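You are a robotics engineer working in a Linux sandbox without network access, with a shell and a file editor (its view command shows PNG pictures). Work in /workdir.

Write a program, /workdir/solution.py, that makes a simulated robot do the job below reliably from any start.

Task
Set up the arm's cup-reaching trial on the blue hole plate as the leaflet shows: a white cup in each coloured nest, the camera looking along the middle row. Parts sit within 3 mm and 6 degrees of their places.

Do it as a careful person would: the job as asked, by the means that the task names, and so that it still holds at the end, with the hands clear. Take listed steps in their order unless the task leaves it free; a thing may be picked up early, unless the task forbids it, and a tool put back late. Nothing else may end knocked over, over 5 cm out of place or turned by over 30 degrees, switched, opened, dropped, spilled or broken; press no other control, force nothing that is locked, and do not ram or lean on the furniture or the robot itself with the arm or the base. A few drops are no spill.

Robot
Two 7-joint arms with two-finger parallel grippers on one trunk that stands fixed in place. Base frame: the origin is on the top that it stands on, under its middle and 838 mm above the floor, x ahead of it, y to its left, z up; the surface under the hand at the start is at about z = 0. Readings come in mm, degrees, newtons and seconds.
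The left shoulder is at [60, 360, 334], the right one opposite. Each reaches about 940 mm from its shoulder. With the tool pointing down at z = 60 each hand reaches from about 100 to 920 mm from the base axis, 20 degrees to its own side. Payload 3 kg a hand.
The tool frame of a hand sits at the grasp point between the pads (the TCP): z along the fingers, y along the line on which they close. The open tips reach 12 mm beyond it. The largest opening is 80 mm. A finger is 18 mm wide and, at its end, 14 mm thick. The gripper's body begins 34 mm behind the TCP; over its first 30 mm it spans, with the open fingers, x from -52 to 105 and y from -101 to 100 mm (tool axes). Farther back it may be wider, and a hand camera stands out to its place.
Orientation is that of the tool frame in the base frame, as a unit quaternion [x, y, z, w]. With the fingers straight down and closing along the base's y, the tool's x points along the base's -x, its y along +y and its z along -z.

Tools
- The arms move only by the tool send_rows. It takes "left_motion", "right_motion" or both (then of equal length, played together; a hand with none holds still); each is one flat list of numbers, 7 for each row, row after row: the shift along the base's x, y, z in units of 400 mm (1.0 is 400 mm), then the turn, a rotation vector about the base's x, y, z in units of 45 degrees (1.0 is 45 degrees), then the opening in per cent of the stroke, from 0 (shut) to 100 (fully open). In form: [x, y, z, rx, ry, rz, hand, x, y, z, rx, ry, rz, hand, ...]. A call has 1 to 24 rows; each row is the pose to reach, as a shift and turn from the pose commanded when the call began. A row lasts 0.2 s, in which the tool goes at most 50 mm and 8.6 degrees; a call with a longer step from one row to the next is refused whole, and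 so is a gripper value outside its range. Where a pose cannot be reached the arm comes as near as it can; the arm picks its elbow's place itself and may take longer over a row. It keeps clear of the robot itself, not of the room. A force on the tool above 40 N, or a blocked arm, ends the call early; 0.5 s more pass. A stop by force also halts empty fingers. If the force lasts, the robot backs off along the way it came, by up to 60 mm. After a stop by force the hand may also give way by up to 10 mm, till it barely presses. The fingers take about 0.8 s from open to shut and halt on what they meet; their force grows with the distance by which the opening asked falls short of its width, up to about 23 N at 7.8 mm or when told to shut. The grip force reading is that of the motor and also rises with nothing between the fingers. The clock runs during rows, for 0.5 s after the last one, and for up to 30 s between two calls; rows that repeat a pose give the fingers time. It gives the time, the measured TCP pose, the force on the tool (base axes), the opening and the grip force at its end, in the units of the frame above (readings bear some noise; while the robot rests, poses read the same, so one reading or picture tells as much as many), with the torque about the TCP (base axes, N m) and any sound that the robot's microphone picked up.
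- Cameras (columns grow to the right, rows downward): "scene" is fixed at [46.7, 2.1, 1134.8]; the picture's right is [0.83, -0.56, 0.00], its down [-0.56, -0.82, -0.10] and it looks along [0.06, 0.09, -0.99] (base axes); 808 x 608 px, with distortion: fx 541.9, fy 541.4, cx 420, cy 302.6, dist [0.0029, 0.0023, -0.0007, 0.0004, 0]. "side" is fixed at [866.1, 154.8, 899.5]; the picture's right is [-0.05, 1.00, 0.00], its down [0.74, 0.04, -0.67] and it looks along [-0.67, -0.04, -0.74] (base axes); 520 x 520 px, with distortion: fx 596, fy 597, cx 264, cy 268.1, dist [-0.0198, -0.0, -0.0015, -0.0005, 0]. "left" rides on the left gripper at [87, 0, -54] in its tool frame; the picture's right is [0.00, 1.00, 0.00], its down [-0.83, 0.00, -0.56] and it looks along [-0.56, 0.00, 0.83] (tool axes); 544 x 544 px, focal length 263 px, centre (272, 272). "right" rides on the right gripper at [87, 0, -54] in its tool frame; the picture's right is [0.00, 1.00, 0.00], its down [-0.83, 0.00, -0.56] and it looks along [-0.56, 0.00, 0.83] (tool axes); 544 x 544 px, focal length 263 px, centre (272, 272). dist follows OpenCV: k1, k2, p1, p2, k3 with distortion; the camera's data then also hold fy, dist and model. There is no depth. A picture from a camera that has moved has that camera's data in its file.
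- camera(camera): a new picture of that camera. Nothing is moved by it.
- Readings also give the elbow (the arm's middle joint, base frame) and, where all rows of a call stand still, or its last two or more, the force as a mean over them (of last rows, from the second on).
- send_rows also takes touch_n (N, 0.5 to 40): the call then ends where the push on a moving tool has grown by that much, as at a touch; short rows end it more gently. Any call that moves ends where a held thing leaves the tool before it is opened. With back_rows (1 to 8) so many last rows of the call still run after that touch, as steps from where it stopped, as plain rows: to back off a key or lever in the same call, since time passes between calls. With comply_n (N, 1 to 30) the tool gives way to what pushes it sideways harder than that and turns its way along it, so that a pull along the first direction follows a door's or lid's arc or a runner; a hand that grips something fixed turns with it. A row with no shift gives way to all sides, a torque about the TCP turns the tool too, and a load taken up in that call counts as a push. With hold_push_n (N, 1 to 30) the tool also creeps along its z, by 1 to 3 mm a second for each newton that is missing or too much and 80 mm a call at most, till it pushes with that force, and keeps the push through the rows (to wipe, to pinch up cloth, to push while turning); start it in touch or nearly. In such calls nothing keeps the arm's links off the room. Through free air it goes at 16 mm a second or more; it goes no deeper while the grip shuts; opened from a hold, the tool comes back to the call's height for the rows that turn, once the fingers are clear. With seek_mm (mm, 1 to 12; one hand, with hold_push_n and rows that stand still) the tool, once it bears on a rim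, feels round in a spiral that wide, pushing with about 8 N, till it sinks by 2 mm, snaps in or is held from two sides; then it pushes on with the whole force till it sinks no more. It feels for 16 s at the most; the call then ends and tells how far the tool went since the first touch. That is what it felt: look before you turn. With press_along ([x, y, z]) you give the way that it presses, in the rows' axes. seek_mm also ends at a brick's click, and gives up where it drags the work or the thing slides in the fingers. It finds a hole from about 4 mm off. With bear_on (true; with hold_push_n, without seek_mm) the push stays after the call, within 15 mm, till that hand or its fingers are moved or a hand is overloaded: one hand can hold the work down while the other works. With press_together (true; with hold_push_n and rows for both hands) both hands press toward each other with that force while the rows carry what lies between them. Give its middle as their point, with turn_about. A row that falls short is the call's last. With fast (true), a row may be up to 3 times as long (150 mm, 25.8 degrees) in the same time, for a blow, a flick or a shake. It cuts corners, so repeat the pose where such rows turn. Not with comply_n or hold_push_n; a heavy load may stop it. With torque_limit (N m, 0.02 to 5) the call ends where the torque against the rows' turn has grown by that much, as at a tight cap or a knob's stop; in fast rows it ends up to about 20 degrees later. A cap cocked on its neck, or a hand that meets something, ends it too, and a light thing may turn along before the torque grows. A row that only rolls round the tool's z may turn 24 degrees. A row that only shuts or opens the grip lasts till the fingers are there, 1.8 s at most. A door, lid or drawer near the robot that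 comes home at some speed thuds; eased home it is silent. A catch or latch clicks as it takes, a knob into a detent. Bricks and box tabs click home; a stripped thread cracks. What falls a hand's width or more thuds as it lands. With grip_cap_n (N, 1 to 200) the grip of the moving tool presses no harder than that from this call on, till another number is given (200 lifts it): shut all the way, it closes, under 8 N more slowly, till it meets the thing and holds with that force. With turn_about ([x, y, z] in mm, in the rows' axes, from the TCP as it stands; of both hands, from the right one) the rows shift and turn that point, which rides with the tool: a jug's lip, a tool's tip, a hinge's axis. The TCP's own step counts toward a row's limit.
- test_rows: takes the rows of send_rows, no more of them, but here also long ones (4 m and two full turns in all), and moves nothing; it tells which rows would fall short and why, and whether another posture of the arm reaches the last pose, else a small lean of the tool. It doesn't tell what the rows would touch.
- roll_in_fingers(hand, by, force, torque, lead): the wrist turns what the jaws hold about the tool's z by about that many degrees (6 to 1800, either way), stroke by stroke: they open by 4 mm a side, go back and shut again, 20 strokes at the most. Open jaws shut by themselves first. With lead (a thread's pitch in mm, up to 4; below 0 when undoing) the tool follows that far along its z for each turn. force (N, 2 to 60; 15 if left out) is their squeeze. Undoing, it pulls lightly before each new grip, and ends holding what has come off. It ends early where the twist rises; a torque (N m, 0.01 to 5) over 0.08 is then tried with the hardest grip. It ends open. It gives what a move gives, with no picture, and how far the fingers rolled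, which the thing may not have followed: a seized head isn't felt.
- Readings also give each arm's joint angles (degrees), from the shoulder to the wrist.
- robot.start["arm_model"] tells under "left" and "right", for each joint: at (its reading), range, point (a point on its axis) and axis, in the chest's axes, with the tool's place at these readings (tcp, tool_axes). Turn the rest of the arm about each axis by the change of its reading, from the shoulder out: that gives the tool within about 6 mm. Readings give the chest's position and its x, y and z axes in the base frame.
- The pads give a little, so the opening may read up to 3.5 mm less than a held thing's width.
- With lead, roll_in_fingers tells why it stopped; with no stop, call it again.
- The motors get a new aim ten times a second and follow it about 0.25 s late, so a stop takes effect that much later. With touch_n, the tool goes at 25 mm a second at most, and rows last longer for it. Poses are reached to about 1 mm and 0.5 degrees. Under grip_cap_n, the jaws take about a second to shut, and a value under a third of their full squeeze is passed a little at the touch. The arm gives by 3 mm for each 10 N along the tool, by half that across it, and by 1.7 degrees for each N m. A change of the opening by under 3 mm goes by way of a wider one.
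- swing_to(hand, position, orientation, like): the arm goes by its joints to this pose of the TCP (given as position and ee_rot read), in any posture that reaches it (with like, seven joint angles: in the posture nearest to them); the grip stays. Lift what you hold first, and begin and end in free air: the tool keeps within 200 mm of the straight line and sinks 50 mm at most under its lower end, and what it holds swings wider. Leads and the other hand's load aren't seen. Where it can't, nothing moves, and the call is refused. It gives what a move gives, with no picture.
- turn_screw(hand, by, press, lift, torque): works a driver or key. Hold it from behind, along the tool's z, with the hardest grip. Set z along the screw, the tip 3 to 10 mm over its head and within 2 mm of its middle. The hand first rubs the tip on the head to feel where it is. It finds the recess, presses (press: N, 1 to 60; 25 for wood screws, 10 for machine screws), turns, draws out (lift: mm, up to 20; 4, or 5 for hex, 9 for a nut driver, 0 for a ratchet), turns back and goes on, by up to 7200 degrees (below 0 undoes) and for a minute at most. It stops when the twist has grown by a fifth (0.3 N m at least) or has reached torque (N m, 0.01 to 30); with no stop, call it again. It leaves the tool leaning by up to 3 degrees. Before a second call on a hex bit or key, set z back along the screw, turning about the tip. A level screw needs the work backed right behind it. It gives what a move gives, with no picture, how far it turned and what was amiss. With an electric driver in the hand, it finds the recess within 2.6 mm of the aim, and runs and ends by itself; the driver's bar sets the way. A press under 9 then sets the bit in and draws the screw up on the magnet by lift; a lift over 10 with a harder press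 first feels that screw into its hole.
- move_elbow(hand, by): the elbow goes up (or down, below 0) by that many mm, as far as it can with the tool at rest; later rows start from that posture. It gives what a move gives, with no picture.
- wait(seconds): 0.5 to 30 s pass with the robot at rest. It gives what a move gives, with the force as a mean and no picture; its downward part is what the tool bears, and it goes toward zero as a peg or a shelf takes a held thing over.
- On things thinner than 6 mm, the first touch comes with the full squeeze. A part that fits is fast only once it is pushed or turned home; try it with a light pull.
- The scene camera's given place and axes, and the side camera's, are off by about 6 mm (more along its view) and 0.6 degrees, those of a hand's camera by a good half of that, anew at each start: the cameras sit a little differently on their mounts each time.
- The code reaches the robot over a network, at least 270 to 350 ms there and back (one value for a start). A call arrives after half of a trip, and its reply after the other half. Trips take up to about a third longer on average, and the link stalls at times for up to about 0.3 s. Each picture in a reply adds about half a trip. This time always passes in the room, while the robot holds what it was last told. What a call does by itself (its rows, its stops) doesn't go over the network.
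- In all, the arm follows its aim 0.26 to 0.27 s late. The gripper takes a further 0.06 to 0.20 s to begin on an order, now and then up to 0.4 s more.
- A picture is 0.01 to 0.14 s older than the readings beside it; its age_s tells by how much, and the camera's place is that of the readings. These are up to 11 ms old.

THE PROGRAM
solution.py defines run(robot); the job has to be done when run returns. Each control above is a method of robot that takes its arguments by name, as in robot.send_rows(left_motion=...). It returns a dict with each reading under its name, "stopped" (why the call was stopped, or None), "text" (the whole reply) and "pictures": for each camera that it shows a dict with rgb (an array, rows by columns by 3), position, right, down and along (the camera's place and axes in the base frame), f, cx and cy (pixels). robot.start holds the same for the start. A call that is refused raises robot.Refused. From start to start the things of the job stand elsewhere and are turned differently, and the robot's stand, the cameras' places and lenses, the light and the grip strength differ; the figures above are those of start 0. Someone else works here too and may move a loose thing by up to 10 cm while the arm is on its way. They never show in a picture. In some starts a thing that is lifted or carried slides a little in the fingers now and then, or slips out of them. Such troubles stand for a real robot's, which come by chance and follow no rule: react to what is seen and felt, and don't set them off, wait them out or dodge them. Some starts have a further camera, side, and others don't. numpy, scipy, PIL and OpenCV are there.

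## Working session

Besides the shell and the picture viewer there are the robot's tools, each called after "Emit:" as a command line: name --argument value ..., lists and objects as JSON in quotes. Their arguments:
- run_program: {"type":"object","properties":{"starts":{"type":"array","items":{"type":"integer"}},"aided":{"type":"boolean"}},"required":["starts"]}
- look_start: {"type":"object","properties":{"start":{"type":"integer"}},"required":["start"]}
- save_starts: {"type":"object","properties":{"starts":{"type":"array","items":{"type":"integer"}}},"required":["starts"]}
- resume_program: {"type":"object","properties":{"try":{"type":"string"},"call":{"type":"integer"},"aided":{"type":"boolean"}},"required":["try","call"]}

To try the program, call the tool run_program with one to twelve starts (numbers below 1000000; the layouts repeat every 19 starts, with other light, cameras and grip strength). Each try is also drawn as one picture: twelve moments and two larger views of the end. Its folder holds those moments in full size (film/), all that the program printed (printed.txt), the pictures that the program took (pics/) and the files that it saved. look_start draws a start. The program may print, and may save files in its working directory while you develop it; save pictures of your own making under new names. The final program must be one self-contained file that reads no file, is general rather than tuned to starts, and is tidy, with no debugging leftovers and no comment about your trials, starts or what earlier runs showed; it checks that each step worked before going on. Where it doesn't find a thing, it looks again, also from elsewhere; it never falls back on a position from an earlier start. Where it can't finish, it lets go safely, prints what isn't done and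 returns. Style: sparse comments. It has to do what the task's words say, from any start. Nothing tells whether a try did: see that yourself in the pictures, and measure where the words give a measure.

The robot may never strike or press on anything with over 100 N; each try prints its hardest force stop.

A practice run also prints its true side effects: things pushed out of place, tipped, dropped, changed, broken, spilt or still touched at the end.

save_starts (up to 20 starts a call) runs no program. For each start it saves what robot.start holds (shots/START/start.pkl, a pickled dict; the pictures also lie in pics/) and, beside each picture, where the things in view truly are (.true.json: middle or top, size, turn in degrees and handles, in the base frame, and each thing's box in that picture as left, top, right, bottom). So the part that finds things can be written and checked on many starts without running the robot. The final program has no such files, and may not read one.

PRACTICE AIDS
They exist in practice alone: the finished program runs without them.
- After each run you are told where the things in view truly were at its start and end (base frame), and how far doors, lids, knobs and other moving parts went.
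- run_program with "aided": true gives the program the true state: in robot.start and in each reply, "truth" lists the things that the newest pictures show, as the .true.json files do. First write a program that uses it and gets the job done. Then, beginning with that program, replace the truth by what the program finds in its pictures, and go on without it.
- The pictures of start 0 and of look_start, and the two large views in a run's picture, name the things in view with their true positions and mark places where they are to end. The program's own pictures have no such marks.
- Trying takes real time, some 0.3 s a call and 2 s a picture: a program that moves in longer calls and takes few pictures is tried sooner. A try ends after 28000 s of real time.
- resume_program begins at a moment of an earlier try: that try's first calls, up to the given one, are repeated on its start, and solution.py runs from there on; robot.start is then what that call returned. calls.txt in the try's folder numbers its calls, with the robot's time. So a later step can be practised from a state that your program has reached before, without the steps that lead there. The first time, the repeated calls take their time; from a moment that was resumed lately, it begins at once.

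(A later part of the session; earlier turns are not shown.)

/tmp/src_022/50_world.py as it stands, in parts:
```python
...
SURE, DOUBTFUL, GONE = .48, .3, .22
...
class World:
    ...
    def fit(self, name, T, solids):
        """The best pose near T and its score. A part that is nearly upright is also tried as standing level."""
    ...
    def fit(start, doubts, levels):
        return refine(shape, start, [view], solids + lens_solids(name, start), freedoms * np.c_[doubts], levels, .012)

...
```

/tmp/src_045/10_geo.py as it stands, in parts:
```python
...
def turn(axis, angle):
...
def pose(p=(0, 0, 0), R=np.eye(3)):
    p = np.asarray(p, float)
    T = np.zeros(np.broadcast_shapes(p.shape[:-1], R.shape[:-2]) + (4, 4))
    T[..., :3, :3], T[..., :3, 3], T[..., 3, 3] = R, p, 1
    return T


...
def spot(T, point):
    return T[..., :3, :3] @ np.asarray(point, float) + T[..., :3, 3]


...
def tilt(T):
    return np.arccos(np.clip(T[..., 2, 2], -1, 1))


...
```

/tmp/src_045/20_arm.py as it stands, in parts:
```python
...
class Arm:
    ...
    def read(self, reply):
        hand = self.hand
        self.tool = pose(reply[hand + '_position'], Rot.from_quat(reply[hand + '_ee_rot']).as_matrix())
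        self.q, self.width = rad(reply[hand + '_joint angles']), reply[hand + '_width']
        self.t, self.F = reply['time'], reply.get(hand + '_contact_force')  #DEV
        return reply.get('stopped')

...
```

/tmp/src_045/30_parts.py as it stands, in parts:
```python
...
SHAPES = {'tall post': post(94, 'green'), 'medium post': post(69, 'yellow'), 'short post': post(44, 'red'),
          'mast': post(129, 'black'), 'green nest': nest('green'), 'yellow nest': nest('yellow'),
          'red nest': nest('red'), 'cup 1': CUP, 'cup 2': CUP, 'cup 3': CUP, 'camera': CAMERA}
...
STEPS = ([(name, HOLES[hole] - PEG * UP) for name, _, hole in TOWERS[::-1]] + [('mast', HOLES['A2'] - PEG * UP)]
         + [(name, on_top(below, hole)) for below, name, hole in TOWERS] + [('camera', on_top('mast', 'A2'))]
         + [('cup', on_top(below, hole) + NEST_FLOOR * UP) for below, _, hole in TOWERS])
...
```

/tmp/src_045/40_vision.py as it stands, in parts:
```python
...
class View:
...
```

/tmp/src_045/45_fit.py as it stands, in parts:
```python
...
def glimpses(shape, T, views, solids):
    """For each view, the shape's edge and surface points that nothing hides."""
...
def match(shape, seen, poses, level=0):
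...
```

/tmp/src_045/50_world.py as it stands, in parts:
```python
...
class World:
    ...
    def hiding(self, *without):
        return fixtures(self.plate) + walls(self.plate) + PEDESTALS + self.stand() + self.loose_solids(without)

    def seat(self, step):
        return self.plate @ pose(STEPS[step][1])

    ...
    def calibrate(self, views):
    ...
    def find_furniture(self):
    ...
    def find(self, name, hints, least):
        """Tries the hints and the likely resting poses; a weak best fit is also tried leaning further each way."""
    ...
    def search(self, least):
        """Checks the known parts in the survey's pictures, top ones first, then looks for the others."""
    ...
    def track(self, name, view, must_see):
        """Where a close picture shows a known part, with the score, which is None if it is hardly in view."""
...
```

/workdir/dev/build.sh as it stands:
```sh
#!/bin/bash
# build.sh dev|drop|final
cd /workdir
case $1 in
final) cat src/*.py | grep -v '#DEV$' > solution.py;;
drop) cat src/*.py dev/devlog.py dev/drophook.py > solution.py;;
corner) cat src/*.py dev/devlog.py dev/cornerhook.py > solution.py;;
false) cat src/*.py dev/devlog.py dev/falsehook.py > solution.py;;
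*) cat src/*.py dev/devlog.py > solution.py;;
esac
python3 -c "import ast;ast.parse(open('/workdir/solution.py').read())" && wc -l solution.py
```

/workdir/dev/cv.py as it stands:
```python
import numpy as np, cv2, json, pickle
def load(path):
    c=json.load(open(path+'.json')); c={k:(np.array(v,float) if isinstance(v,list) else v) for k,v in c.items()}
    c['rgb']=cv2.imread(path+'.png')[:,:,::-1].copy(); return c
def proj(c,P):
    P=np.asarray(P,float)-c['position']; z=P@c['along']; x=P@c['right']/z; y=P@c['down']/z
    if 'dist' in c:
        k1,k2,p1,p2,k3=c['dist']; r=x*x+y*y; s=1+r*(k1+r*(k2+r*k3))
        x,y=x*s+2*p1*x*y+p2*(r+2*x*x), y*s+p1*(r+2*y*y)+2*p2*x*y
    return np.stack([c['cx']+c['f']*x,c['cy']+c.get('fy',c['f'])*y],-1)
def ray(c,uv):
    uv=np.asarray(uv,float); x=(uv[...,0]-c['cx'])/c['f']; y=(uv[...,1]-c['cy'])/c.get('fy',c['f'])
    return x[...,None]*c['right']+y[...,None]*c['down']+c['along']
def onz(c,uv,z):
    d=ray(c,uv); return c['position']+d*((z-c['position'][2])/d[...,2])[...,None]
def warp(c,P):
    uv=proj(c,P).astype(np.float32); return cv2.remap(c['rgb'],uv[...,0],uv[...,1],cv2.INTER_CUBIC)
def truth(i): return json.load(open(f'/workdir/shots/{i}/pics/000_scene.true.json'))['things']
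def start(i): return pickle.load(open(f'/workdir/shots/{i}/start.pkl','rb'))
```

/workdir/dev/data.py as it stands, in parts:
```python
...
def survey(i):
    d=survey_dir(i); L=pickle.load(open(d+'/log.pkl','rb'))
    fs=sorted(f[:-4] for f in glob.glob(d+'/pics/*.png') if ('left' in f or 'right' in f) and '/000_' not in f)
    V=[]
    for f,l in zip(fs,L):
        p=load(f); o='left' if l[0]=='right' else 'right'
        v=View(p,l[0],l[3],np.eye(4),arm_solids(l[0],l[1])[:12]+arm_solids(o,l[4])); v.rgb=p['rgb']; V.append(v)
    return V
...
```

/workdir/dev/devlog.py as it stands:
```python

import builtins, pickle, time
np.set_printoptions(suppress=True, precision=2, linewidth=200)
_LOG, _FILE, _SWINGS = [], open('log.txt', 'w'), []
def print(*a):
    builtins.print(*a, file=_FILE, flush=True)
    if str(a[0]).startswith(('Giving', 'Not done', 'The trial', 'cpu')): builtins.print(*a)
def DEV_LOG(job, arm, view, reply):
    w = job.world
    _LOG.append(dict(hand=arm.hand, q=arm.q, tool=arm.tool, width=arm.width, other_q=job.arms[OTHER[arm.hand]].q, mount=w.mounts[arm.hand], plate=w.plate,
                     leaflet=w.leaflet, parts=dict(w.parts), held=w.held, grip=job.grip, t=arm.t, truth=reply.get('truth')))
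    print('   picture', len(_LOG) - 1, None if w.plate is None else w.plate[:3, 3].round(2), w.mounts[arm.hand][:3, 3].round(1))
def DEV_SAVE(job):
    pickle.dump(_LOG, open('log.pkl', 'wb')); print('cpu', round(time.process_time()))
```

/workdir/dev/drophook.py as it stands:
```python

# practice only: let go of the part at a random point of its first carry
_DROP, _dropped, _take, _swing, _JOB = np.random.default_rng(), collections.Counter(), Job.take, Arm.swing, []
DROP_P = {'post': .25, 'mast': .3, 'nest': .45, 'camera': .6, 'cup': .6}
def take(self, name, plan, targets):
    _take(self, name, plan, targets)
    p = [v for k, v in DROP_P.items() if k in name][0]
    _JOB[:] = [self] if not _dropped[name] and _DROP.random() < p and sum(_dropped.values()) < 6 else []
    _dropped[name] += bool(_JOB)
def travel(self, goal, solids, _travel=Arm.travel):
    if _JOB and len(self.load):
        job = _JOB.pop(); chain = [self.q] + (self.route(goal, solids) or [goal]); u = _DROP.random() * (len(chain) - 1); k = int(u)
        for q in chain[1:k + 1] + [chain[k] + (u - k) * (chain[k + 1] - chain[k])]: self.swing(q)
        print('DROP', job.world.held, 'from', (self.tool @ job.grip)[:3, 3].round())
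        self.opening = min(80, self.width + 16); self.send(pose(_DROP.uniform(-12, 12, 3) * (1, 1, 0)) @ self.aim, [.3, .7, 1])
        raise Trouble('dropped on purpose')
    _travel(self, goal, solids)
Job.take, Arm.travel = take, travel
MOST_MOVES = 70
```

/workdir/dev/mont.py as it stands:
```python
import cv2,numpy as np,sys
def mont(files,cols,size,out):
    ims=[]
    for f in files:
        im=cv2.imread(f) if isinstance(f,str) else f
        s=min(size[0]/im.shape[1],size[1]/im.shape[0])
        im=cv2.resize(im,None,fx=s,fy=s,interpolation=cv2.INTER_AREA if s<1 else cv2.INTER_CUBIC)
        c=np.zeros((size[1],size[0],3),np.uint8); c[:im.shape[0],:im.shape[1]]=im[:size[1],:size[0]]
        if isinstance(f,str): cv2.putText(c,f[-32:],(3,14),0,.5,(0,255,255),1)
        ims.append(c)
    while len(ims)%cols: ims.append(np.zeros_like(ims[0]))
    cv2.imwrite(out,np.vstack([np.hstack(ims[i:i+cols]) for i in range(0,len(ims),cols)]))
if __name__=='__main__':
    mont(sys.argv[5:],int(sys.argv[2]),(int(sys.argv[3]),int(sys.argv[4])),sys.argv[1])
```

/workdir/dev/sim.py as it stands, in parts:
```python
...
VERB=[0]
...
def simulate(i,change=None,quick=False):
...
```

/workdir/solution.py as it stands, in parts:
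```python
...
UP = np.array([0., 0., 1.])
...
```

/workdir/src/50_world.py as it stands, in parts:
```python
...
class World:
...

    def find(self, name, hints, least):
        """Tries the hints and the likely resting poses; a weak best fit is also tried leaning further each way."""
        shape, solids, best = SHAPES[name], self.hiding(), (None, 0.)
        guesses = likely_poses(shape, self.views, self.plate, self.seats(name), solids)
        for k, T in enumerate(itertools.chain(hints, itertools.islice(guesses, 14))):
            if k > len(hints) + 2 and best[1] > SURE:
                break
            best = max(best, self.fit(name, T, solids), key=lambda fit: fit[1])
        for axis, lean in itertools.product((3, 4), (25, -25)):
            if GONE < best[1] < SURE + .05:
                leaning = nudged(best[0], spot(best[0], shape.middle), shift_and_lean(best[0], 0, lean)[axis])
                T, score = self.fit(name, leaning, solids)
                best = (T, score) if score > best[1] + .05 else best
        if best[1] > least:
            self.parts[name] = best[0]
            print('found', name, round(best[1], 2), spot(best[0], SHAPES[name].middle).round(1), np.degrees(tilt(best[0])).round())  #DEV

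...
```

```bash
cd /workdir && cat dev/r1029.py; grep -n '^class Shape' -A105 solution.py; grep -n '^class View' -A62 solution.py; grep -n 'def lying_places' -A32 solution.py
```

```text
from data import *
d='/workdir/runs/043_start1029/pics/'
def views(ns):
    V=[]
    for n in ns:
        p=load(d+n); h=n[4:]; v=View(p,h,80,np.eye(4),[]); v.rgb=p['rgb']; V.append(v)
    return V
for tag,ns in (('a','067_right 069_right 072_right 074_right 079_left 082_left 084_left 086_left 089_left'),('b','122_right 125_right 127_right 129_right 133_left 135_left 137_left 139_left 141_left')):
    W=World(); W.views=views(ns.split()); W.find_furniture(); W.search(.3)
    pickle.dump((W.plate,W.leaflet,W.parts),open(f'/tmp/s1029{tag}.pkl','wb'))
    T=W.parts['medium post']; print(tag,spot(T,SHAPES['medium post'].middle),T[:3,2])
419:class Shape:
420-    """A turned body.
421-
422-    profile: (radius, height, coat of the next stretch), from the foot's middle round to the top's.
423-    rods: (radius, from, to) that enclose it. grips: (width, from, to). rests: (lean in degrees, height of its middle).
424-    """
425-
426-    def __init__(self, paint, profile, rods, grips=(), rests=(), anchor=None):
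427-        self.paint, self.rods, self.grips, self.rests = paint, rods, grips, rests
428-        self.peg = PEG if profile[:4] == PEG_PROFILE else 0.
429-        self.corners = corners = np.array([point[:2] for point in profile], float)
430-        coats = np.array([point[2] for point in profile[:-1]])
431-        self.length, self.radius = corners[:, 1].max(), corners[:, 0].max()
432-        self.middle = np.array([0, 0, self.length / 2])
433-        steps = np.diff(corners, axis=0)
434-        normals = unit(steps[:, ::-1] * (1, -1))
435-        inside = cv2.fillPoly(np.zeros((700, 160), np.uint8), [np.int32(corners * 5 + (0, 10))], 1)
436-        self.inside = cv2.erode(inside, np.ones((5, 5), np.uint8)) > 0
437-        self.stretches = [(*(corners[k] + steps[k] * (j + .5) / n), *normals[k], k) for k in range(len(steps))
438-                          for n in [max(1, round(np.linalg.norm(steps[k]) / 3))] for j in range(n)]
439-        r, z, nr, nz, k = self.stretches = np.array(self.stretches).T
440-        angle = np.arange(5 * len(r)) * 2.4
441-        r, z, nr, nz, k = np.repeat(self.stretches, 5, 1)
442-        self.skin, self.skin_normals, self.coats = around(r, z, angle), around(nr, nz, angle), coats[k.astype(int)]
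443-        rings = [(*corners[k], 2 * np.pi * j / n, *normals[k - 1], *normals[k],
444-                  normals[k - 1] @ normals[k] < .6 or coats[k - 1] * coats[k] < 0)
445-                 for k in range(1, len(steps)) for n in [int(1.5 * corners[k, 0])] for j in range(n)]
446-        r, z, angle, nr0, nz0, nr1, nz1, crease = np.array(rings).T
447-        self.rings, self.ring_ways = around(r, z, angle), around(1, 0, angle + np.pi / 2)
448-        self.ring_faces, self.creases = np.stack([around(nr0, nz0, angle), around(nr1, nz1, angle)]), crease > 0
449-        self.balls = np.pad(np.vstack([self.rings[::4], self.skin[::4]]), ((0, 0), (0, 1)))
450-        self.anchor = anchor or self.middle[2]
451-
452-    def solids(self, T):
453-        return [rod(*size, T) for size in self.rods]
454-
455-    def in_sight(self, points, eye):
456-        ray = points[:, None] + unit(eye - points)[:, None] * np.arange(1, 70, 1.2)[:, None]
457-        row, column = np.int32(ray[..., 2] * 5 + 10.5), np.int32(np.hypot(ray[..., 0], ray[..., 1]) * 5 + .5)
458-        return ~self.inside[row.clip(0, 699), column.clip(0, 159)].any(1)
459-
460-    def outline(self, eye):
461-        """What an eye in the shape's frame sees: edge points, their directions, painted points and bare points."""
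462-        facing = (self.ring_faces * (eye - self.rings)).sum(-1) > 0
463-        ring = self.creases | (facing[0] != facing[1])
464-        r, z, nr, nz, _ = self.stretches[:, self.stretches[2] > .05]
465-        cosine = (r - nz * (eye[2] - z) / nr) / (np.hypot(*eye[:2]) + 1e-6)
466-        r, z, nr, nz, cosine = np.array([r, z, nr, nz, cosine])[:, np.abs(cosine) < 1]
467-        angles = np.arctan2(eye[1], eye[0]) + np.outer((1, -1), np.arccos(cosine))
468-        points = np.vstack([self.rings[ring], *around(r, z, angles)])
469-        ways = np.vstack([self.ring_ways[ring], *around(-nz, nr, angles)])
470-        seen = self.in_sight(points, eye)
471-        face = ((self.skin_normals * unit(eye - self.skin)).sum(-1) > .25) & (self.coats != ANY)
472-        face[face] = self.in_sight(self.skin[face], eye)
473-        return points[seen], ways[seen], *(self.skin[face & (self.coats == coat)] for coat in (PAINTED, BARE))
474-
475-
476-class Leaflet:
477-    """The leaflet's stand, known by its edges, its printed grid and its blue drawings; the origin is under its face."""
478-    face = spin(1, rad(-60))
479-    paint, middle, radius = 'blue', spot(face, (150, 0, 0)), 150
480-    across = np.array([(u, y, 0) for u in (6, 101, 189, 276) for y in range(-195, 200, 15)], float)
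481-    upward = np.array([(u, y, 0) for y in (-210, -67, 67, 210) for u in range(15, 300, 15)], float)
482-    balls = carry(face, np.vstack([across, upward]))
483-    ways = carry(face, np.repeat([(0., 1, 0), (1, 0, 0)], (len(across), len(upward)), 0))
484-    drawings = carry(face, np.array([(u + du, y + dy, 0.) for u, y in ((44, -128), (233, 132), (40, -8))
485-                                     for du in (-8, 8) for dy in (-22, 22)]))
486-
487-    def outline(self, eye):
488-        return self.balls, self.ways, self.drawings, self.drawings[:0]
489-
490-    def solids(self, T):
491-        return [box((0, -212, -60), (308, 212, 2), T @ self.face), box((60, -212, 0), (200, 212, 100), T),
492-                box((120, -212, 0), (200, 212, 230), T)]
493-
494-
495-PEG_PROFILE = [(0, 0, ANY), (4, 0, ANY), (5.9, 2, ANY), (5.9, PEG, ANY)]
496-
497-
498-def coated(coat, *corners):
499-    return [(r, z, coat) for r, z in corners]
500-
501-
502-def post(length, paint):
503-    banded = paint != 'black'
504-    body = (coated(BARE, (13, PEG)) + coated(PAINTED, (13, 16.8)) + coated(BARE, (13, 26), (13, length)) if banded
505-            else coated(PAINTED, (13, PEG), (13, length)))
506-    return Shape(paint, PEG_PROFILE + body + coated(ANY, (6.2, length), (6.2, length - 16), (0, length - 16)),
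507-                 rods=[(6, 0, PEG), (13, PEG, length)], grips=[(26, PEG, length)],
508-                 rests=[(0, length / 2), (90, 13), (180, length / 2)], anchor=21 if banded else None)
509-
510-
511-def nest(paint):
512-    return Shape(paint, PEG_PROFILE + coated(PAINTED, (26, PEG), (25.8, 29), (22.5, 29), (22.3, 20), (0, 20)),
513-                 rods=[(6, 0, PEG), (26, PEG, 29)], grips=[(52, PEG, 29), (12, 0, PEG)],
514-                 rests=[(0, 14.5), (34, 14.5), (90, 26), (180, 14.5)], anchor=21)
515-
516-
517-CUP = Shape('white', coated(PAINTED, (0, 0), (18.8, 0), (26.8, 50)) + coated(ANY, (23.7, 50), (17, 3.5), (0, 3.5)),
518-            rods=[(22, 0, 18), (24.5, 18, 34), (26.5, 34, 50)], grips=[(52, 28, 50), (44, 2, 26)],
519-            rests=[(0, 25), (81, 22.5), (180, 25)])
520-CAMERA = Shape('white', PEG_PROFILE + coated(PAINTED, (21, PEG), (22.8, 15.5), (22.8, 27.5), (21.5, 29.2), (16, 32),
521-                                             (15, 35), (20.2, 43), (20.2, 64.8), (18.5, 67.5), (12, 74.5), (6, 76.7),
522-                                             (0, 77.2)),
523-               rods=[(6, 0, PEG), (22.8, PEG, 30), (20.2, 30, 70), (13, 70, 77)],
524-               grips=[(45.6, 15, 30), (40.4, 44, 64)], rests=[(0, 38.5), (59, 29), (78, 24), (93, 21)], anchor=55)
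614:class View:
615-    def __init__(self, picture, hand, width, mount, robot_solids):
616-        self.hand, self.robot_solids = hand, robot_solids
617-        self.given = pose(picture['position'], np.array([picture[k] for k in ('right', 'down', 'along')]).T)
618-        self.place = self.given @ mount
619-        self.optics = float(picture['f']), float(picture['cx']) - .5, float(picture['cy']) - .5
620-        rgb = np.asarray(picture['rgb'], np.uint8)
621-        mask = self.beside_hand(width, mount, rgb.shape[:2])
622-        self.blueness, self.open = rgb[..., 2].copy(), np.uint8(255 * mask)
623-        self.paints = {paint: np.uint8(255 * image * mask) for paint, image in paint_maps(rgb).items()}
624-        self.edges = [np.int16(np.dstack([field, mask]) * mask[..., None] * 4096) for field in edge_fields(rgb)]
625-
626-    def beside_hand(self, width, mount, shape):
627-        mask = np.ones(shape, np.float32)
628-        pieces = [(piece + (0, width / 2, 0)) * (1, side, 1) for piece in FINGER_OUTLINES for side in (1, -1)]
629-        for corners in pieces + [PALM_OUTLINE]:
630-            hull = cv2.convexHull(project(corners, HAND_CAMERA @ mount, self.optics).round().astype(np.int32))
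631-            cv2.fillConvexPoly(mask, hull, 0)
632-        mask[[0, 1, -1]] = mask[:, [0, 1, -2, -1]] = 0
633-        return mask
634-
635-    def weight(self, point):
636-        return min(1, (330 / np.linalg.norm(self.place[:3, 3] - point)) ** 2)
637-
638-    def project(self, points):
639-        return project(points, self.place, self.optics)
640-
641-    def sample(self, image, points):
642-        return self.pixels(image, self.project(points))
643-
644-    def shows(self, T, points):
645-        return self.sample(self.open, carry(T, points))
646-
647-    @staticmethod
648-    def pixels(image, uv):
649-        count = uv.size // 2
650-        flat = np.zeros((count // 512 + 1, 512, 2), np.float32)
651-        flat.reshape(-1, 2)[:count] = np.clip(uv.reshape(-1, 2), -9, 9999)
652-        values = cv2.remap(image, flat, None, cv2.INTER_LINEAR).reshape((-1,) + image.shape[2:])
653-        full = np.float32(255 if image.dtype == np.uint8 else 4096)
654-        return values[:count].reshape(uv.shape[:-1] + image.shape[2:]) / full
655-
656-
657-def seen_share(views, paint, points):
658-    """The share of the views that show this paint at each point."""
659-    return (sum(view.sample(view.paints[paint], points) for view in views)
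660-            / (sum(view.sample(view.open, points) for view in views) + .3))
661-
662-
663-def level_grid(xs, ys, z):
664-    return np.stack(np.meshgrid(xs, ys, [z], indexing='ij'), -1)[:, :, 0].astype(float)
665-
666-
667-# ---------------------------------------------------------------- the plate, and the cameras' mounts
668-
669-def rough_plate(views):
670-    grid = level_grid(np.arange(0, 700, 3), np.arange(-500, 500, 3), DECK)
671-    count, labels, stats, _ = cv2.connectedComponentsWithStats(np.uint8(seen_share(views, 'blue', grid) > .5))
672-    if count < 2 or stats[1:, 4].max() * 9 < 20000:
673-        return None
674-    centre, size, angle = cv2.minAreaRect(np.float32(grid[labels == 1 + stats[1:, 4].argmax()][:, :2]))
675-    options = [pose((*centre, 0), turn(2, rad(angle + 90 * (size[0] > size[1]) + half))) for half in (0, 180)]
676-    stripe = level_grid(np.arange(-90, -60, 2), np.arange(-130, 130, 10), DECK)
1418:def lying_places(name, world, T, for_long, lean=90):
1419-    """Targets in which a part rests in the open, leaning about so much; the trial camera's lens stays as in T."""
1420-    shape = SHAPES[name]
1421-    lean, height = min(shape.rests, key=lambda rest: abs(rest[0] - lean))
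1422-    rest, rolls = pose(height * UP, turn(1, rad(lean))) @ pose(-shape.middle), SPINS[::2 if lean == 180 else 12]
1423-    if name == 'camera':
1424-        rest, rolls = rest @ level_spin(rest) @ level_spin(T).T, SPINS[:1]
1425-        rest = raised(rest, -carry(rest, part_balls(name)[:, :3])[:, 2].min())
1426-    places = world.open_ground(np.hypot(shape.middle[2] * .7, shape.radius) + 3)
1427-    rooms = distance(world.clutter(name) + world.trial() * for_long, places + 10 * UP, 170)
1428-    rooms = rooms + places[:, 2] - .1 * np.linalg.norm(places - world.plate[:3, 3], axis=1)
1429-    return [place[0] @ SPINS[(3 * k + j) % 24] @ rest @ rolls for k in (0, 2, 6, 4, 1, 7, 3, 5)
1430-            for j, place in enumerate(roomiest(places, rooms, shape.middle[2] + 15, 4, 110))]
1431-
1432-
1433-# ---------------------------------------------------------------- the job
1434-
1435-SURVEY = {'right': [(355, -135, 180), (370, -270, 100), (265, -135, 60), (220, 45, 0)],
1436-          'left': [(355, 90, 180), (400, 270, -150), (355, 440, -120), (265, 270, -90), (260, 150, -10)]}
1437-MOST_MOVES = 80
1438-
1439-
1440-class Stuck(Exception):
1441-    """The job cannot be finished."""
1442-
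1443-
1444-class Askew(Trouble):
1445-    """The picture does not show the held part in any pose that it should have."""
1446-
1447-
1448-def first(options):
1449-    return next(filter(None, options), None)
1450-
```

```bash
cd /workdir/dev && export OMP_NUM_THREADS=1 OPENBLAS_NUM_THREADS=1 && cat > r1033.py <<'E'
from data import *
import glob,sys
d='/workdir/runs/046_start1033/'
cam=[int(l.split()[0]) for l in open(d+'calls.txt') if l.split()[3]=='camera']
m=dict(zip(cam,sorted(f[:-4] for f in glob.glob(d+'pics/*.png') if '/000' not in f)))
def views(ks):
    return [View(load(m[k]),m[k].split('_')[-1],80,np.eye(4),[]) for k in ks]
def flip(T,z): return T@pose((0,0,z),turn(0,np.pi))@pose((0,0,-z))
for ks,close in {'a':[((130,132,134,136,138,141,143,145,147),(203,)),((165,167,169,171,174,176,178,180,182),(203,))],'b':[((248,250,252,254,257,259,261,263,265),(246,268))]}[sys.argv[1]]:
    W=World(); W.views=views(ks); W.find_furniture(); W.search(.3)
    for name in ('green nest','red nest','yellow nest'):
        T=W.parts[name]; S=W.hiding(name); sh=SHAPES[name]
        for X in (T,flip(T,21.5)):
            F,s=W.fit(name,X,S); print(ks[0],name,spot(F,(0,0,21.5)).round(1),F[:3,2].round(2),round(s,2),'raw',match(sh,glimpses(sh,F,W.views,S),F[None]).round(2))
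            if name=='green nest':
                for v in views(close):
                    W.calibrate([v]); W.parts[name]=F; print('    close',W.track(name,v,True)[1]); W.parts[name]=T
E
(timeout 100 python3 r1033.py a > /tmp/a.txt 2>&1 & timeout 100 python3 r1033.py b > /tmp/b.txt 2>&1; wait); cat /tmp/a.txt /tmp/b.txt
```

```text
found tall post 0.56 [365.1 -98.9  51. ] 0.0
found mast 0.65 [309.3 120.4  68.5] 0.0
found yellow nest 0.74 [364.1  10.4  73.5] 0.0
found red nest 0.73 [254.6 -44.2  48.5] 0.0
found cup 1 0.68 [488.7 318.5  25. ] 0.0
found cup 2 0.68 [405.2 355.6  25. ] 0.0
found cup 3 0.62 [104.1 207.8  25. ] 0.0
found camera 0.61 [443.8 -44.9  27.4] 78.0
found green nest 0.51 [288.4 -78.9  19.4] 0.0
130 green nest [288.5 -78.9  26.5] [-0. -0.  1.] 0.51 raw [0.48]
    close 0.28899495541188663
130 green nest [288.3 -78.7  24.8] [ 0.02 -0.   -1.  ] 0.6 raw [0.6]
    close 0.5498516324542969
130 red nest [254.6 -44.   55.5] [ 0. -0.  1.] 0.73 raw [0.7]
130 red nest [254.5 -43.9  54.6] [ 0.01 -0.03 -1.  ] 0.42 raw [0.62]
130 yellow nest [364.2  10.5  80.5] [ 0. -0.  1.] 0.74 raw [0.71]
130 yellow nest [364.1  10.7  80.2] [-0.03  0.01 -1.  ] 0.42 raw [0.63]
found tall post 0.56 [364.9 -99.2  51. ] 0.0
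found mast 0.65 [309.4 120.2  68.5] 0.0
found yellow nest 0.74 [364.2  10.1  73.5] 0.0
found red nest 0.74 [254.3 -44.3  48.5] 0.0
found cup 1 0.72 [488.8 317.8  25. ] 0.0
found cup 2 0.68 [405.3 354.9  25. ] 0.0
found cup 3 0.6 [104.4 207.7  25. ] 0.0
found camera 0.68 [ 298.  -351.1   27.3] 77.0
found green nest 0.51 [288.6 -79.1  19.3] 0.0
165 green nest [288.6 -79.1  26.3] [-0. -0.  1.] 0.51 raw [0.48]
    close 0.2890212962974967
165 green nest [288.2 -79.1  24.9] [ 0.  0. -1.] 0.6 raw [0.6]
    close 0.5438098249412368
165 red nest [254.4 -44.3  55.5] [ 0. -0.  1.] 0.73 raw [0.7]
165 red nest [254.4 -44.2  54.7] [ 0.   -0.01 -1.  ] 0.42 raw [0.62]
165 yellow nest [364.2  10.2  80.5] [ 0. -0.  1.] 0.74 raw [0.71]
165 yellow nest [364.   10.4  80.4] [-0.03  0.   -1.  ] 0.44 raw [0.64]
found mast 0.66 [309.7 120.2  68.5] 0.0
found yellow nest 0.74 [364.3  10.2  73.5] 0.0
found red nest 0.74 [254.6 -44.3  48.5] 0.0
found cup 1 0.68 [488.8 318.5  25. ] 0.0
found cup 2 0.67 [405.1 355.5  25. ] 0.0
found cup 3 0.61 [104.1 207.6  25. ] 0.0
found camera 0.65 [ 298.2 -351.    26.7] 77.0
found green nest 0.31 [365.2 -99.5  89.6] 0.0
248 green nest [365.2 -99.5  96.6] [ 0. -0.  1.] 0.31 raw [0.48]
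    close 0.42149427593612065
    close 0.43876370349199
248 green nest [365.  -99.7  96.2] [ 0.01 -0.   -1.  ] 0.42 raw [0.62]
    close 0.5800881724651288
    close 0.673023292722579
248 red nest [254.5 -44.3  55.5] [ 0. -0.  1.] 0.73 raw [0.7]
248 red nest [254.4 -44.1  55.4] [ 0.   -0.01 -1.  ] 0.43 raw [0.63]
248 yellow nest [364.5  10.1  80.5] [ 0. -0.  1.] 0.73 raw [0.7]
248 yellow nest [364.4  10.2  80.7] [-0.05  0.   -1.  ] 0.43 raw [0.63]
```

```bash
cd /workdir/dev && export OMP_NUM_THREADS=1 OPENBLAS_NUM_THREADS=1 && grep -ln 'def find(self' ../src/*.py && python3 - <<'E'
import glob
f=[f for f in glob.glob('/workdir/src/*.py') if 'def find(self' in open(f).read()][0]
s=open(f).read()
old='''            best = max(best, self.fit(name, T, solids), key=lambda fit: fit[1])
        for axis, lean'''
new='''            best = max(best, self.fit(name, T, solids), key=lambda fit: fit[1])
        if name.endswith('nest') and best[1] > GONE:  # it looks much the same upside down
            flipped = best[0] @ pose(2 * shape.anchor * UP, turn(0, np.pi))
            best = max(best, self.fit(name, flipped, solids), key=lambda fit: fit[1])
        for axis, lean'''
assert s.count(old)==1
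open(f,'w').write(s.replace(old,new))
E
cat > r_flip.py <<'E'
from data import *
import glob,sys,io,contextlib
for d in sys.argv[1:]:
    fs=sorted(f[:-4] for f in glob.glob(d+'/pics/*.png') if '/000' not in f)[:9]
    W=World(); W.views=[View(load(f),f.split('_')[-1],80,np.eye(4),[]) for f in fs]; W.find_furniture(); out=[]
    for name in ('green nest','red nest','yellow nest'):
        with contextlib.redirect_stdout(io.StringIO()): W.find(name,[],.3)
        T=W.parts[name]; S=W.hiding(name)
        out.append((int(np.degrees(tilt(T))),round(W.fit(name,T,S)[1],2),round(W.fit(name,T@pose(42*UP,turn(0,np.pi)),S)[1],2)))
    print(d[-4:],*[tuple(map(float,o)) for o in out],flush=True)
E
(timeout 130 python3 r_flip.py ../runs/046_start10{31,32,33,34,35,36,37,38,39,40} > /tmp/a.txt 2>&1 & timeout 130 python3 r_flip.py ../runs/04[1-4]_start10{22,23,24,25,26,27,28,29,30} > /tmp/b.txt 2>&1; wait); cat /tmp/a.txt /tmp/b.txt; ls -ld --time-style=full-iso ../runs/046*/printed.txt | awk '{print $7,$9}'; cat s1029.py
```

```text
../src/50_world.py
1031 (0.0, 0.72, 0.41) (34.0, 0.69, 0.57) (0.0, 0.71, 0.42)
1032 (0.0, 0.67, 0.44) (0.0, 0.75, 0.46) (0.0, 0.75, 0.45)
1033 (35.0, 0.64, 0.46) (0.0, 0.75, 0.46) (0.0, 0.73, 0.43)
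1034 (35.0, 0.63, 0.46) (35.0, 0.64, 0.54) (0.0, 0.75, 0.48)
1035 (0.0, 0.7, 0.37) (0.0, 0.75, 0.45) (33.0, 0.64, 0.52)
1036 (0.0, 0.73, 0.42) (34.0, 0.69, 0.55) (0.0, 0.75, 0.42)
1037 (0.0, 0.74, 0.43) (0.0, 0.77, 0.46) (33.0, 0.69, 0.58)
1038 (35.0, 0.65, 0.49) (0.0, 0.74, 0.52) (0.0, 0.73, 0.43)
1039 (0.0, 0.68, 0.34) (33.0, 0.65, 0.54) (0.0, 0.71, 0.39)
1040 (0.0, 0.72, 0.4) (0.0, 0.75, 0.47) (0.0, 0.73, 0.42)
1022 (0.0, 0.71, 0.47) (0.0, 0.77, 0.46) (31.0, 0.72, 0.6)
1023 (0.0, 0.72, 0.43) (0.0, 0.74, 0.44) (34.0, 0.63, 0.5)
1024 (34.0, 0.66, 0.52) (0.0, 0.76, 0.48) (0.0, 0.69, 0.42)
1025 (0.0, 0.71, 0.43) (35.0, 0.69, 0.55) (34.0, 0.62, 0.53)
1026 (0.0, 0.66, 0.36) (0.0, 0.79, 0.48) (36.0, 0.65, 0.52)
1027 (0.0, 0.71, 0.4) (0.0, 0.76, 0.46) (0.0, 0.75, 0.45)
1028 (0.0, 0.75, 0.44) (0.0, 0.78, 0.49) (35.0, 0.67, 0.52)
1029 (35.0, 0.67, 0.51) (0.0, 0.74, 0.62) (35.0, 0.63, 0.48)
1030 (35.0, 0.62, 0.49) (34.0, 0.68, 0.53) (0.0, 0.76, 0.44)
15:59:06.190872743 ../runs/046_start1031/printed.txt
15:58:37.386871690 ../runs/046_start1032/printed.txt
16:19:13.538916871 ../runs/046_start1033/printed.txt
16:00:12.502875167 ../runs/046_start1034/printed.txt
16:02:17.082879720 ../runs/046_start1035/printed.txt
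16:01:19.442877613 ../runs/046_start1036/printed.txt
16:00:15.770875286 ../runs/046_start1037/printed.txt
15:58:30.618871443 ../runs/046_start1038/printed.txt
15:59:45.038874163 ../runs/046_start1039/printed.txt
15:58:55.078872337 ../runs/046_start1040/printed.txt
from sim import *
def ch(tag):
    def change(j):
        j.truth=list(pickle.load(open(f'/tmp/s1029{tag}.pkl','rb')))
        j.steps_left=lambda:[k for k in Job.steps_left(j) if k<=1]
    return change
if __name__=='__main__':
    VERB[0]=1
    for t in sys.argv[1:]: simulate(3,ch(t),True)
```

```bash
cd /workdir/dev && export OMP_NUM_THREADS=1 OPENBLAS_NUM_THREADS=1 && cat > r1033b.py <<'E'
from data import *
import glob,sys
d='/workdir/runs/046_start1033/'
cam=[int(l.split()[0]) for l in open(d+'calls.txt') if l.split()[3]=='camera']
m=dict(zip(cam,sorted(f[:-4] for f in glob.glob(d+'pics/*.png') if '/000' not in f)))
W=World(); W.views=[View(load(m[k]),m[k].split('_')[-1],80,np.eye(4),[]) for k in (130,132,134,136,138,141,143,145,147)]
W.find_furniture()
for k in range(3): W.parts[STEPS[k][0]]=W.seat(k)
W.search(.3)
pickle.dump((W.plate,W.leaflet,W.parts),open('/tmp/s1033.pkl','wb'))
E
cat > s1033.py <<'E'
from sim import *
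def change(j):
    j.truth=list(pickle.load(open('/tmp/s1033.pkl','rb')))
VERB[0]=1
simulate(7,change,True)
E
timeout 60 python3 r1033b.py; timeout 150 python3 s1033.py 2>&1 | cut -c1-160 | tail -40
```

```text
again short post -0.11 [ 7.6  3.9 14. ] [0. 0. 0.]
again medium post 0.13 [-0.6 -0.5  0. ] [ 0. -0.  0.]
again tall post 0.56 [0.3 0.4 0. ] [ 0. -0.  0.]
found mast 0.65 [309.3 120.4  68.5] 0.0
found yellow nest 0.74 [364.1  10.4  73.5] 0.0
found red nest 0.73 [254.6 -44.2  48.5] 0.0
found cup 1 0.68 [488.7 318.5  25. ] 0.0
found cup 2 0.68 [405.2 355.6  25. ] 0.0
found cup 3 0.62 [104.1 207.8  25. ] 0.0
found camera 0.61 [443.8 -44.9  27.4] 78.0
found green nest 0.6 [288.1 -78.8  31.7] 179.0
MOVE green nest right 12.5 to [ 404. -363.   26.] 2 hold [-0.  7.  2.] 110.0 open 20
MOVE green nest right 4.7 to [365. -99.  84.] 24 hold [ 0.  0. 22.] 50.0 open 66
MOVE camera left 5.2 to [309. 121. 119.] 24 hold [-1.  3. 24.] 60.0 open 59.6
MOVE camera left 1.7 to [309. 121. 119.] 1 hold [ 0.  0. 56.] 10.0 open 54.4
MOVE cup 3 right 3.3 to [255. -44.  54.] 24 hold [ 0.  0. 37.] 20.0 open 66
MOVE cup 1 left 1.7 to [365.  11.  79.] 24 hold [ 0.  0. 37.] 10.0 open 66
MOVE cup 2 left 1.1 to [365. -99. 104.] 24 hold [ 0.  0. 37.] 10.0 open 66
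7 ok 178s cpu 21 gn:r12.5*90 gn:r4.7 cc:l5.2 cc:l1.7 c3:r3.3 c1:l1.7 c2:l1.1 []
```

```bash
cd /workdir && dev/build.sh final && awk 'length>120' solution.py; grep -c 'DEV' solution.py; diff /tmp/final_045.py solution.py; md5sum solution.py; cp solution.py /tmp/final_047.py
```

```text
1927 solution.py
0
1071a1072,1074
>         if name.endswith('nest') and best[1] > GONE:  # it looks much the same upside down
>             flipped = best[0] @ pose(2 * shape.anchor * UP, turn(0, np.pi))
>             best = max(best, self.fit(name, flipped, solids), key=lambda fit: fit[1])
a1ff49a72dfb33c764f7809aefdc10d6  solution.py
```

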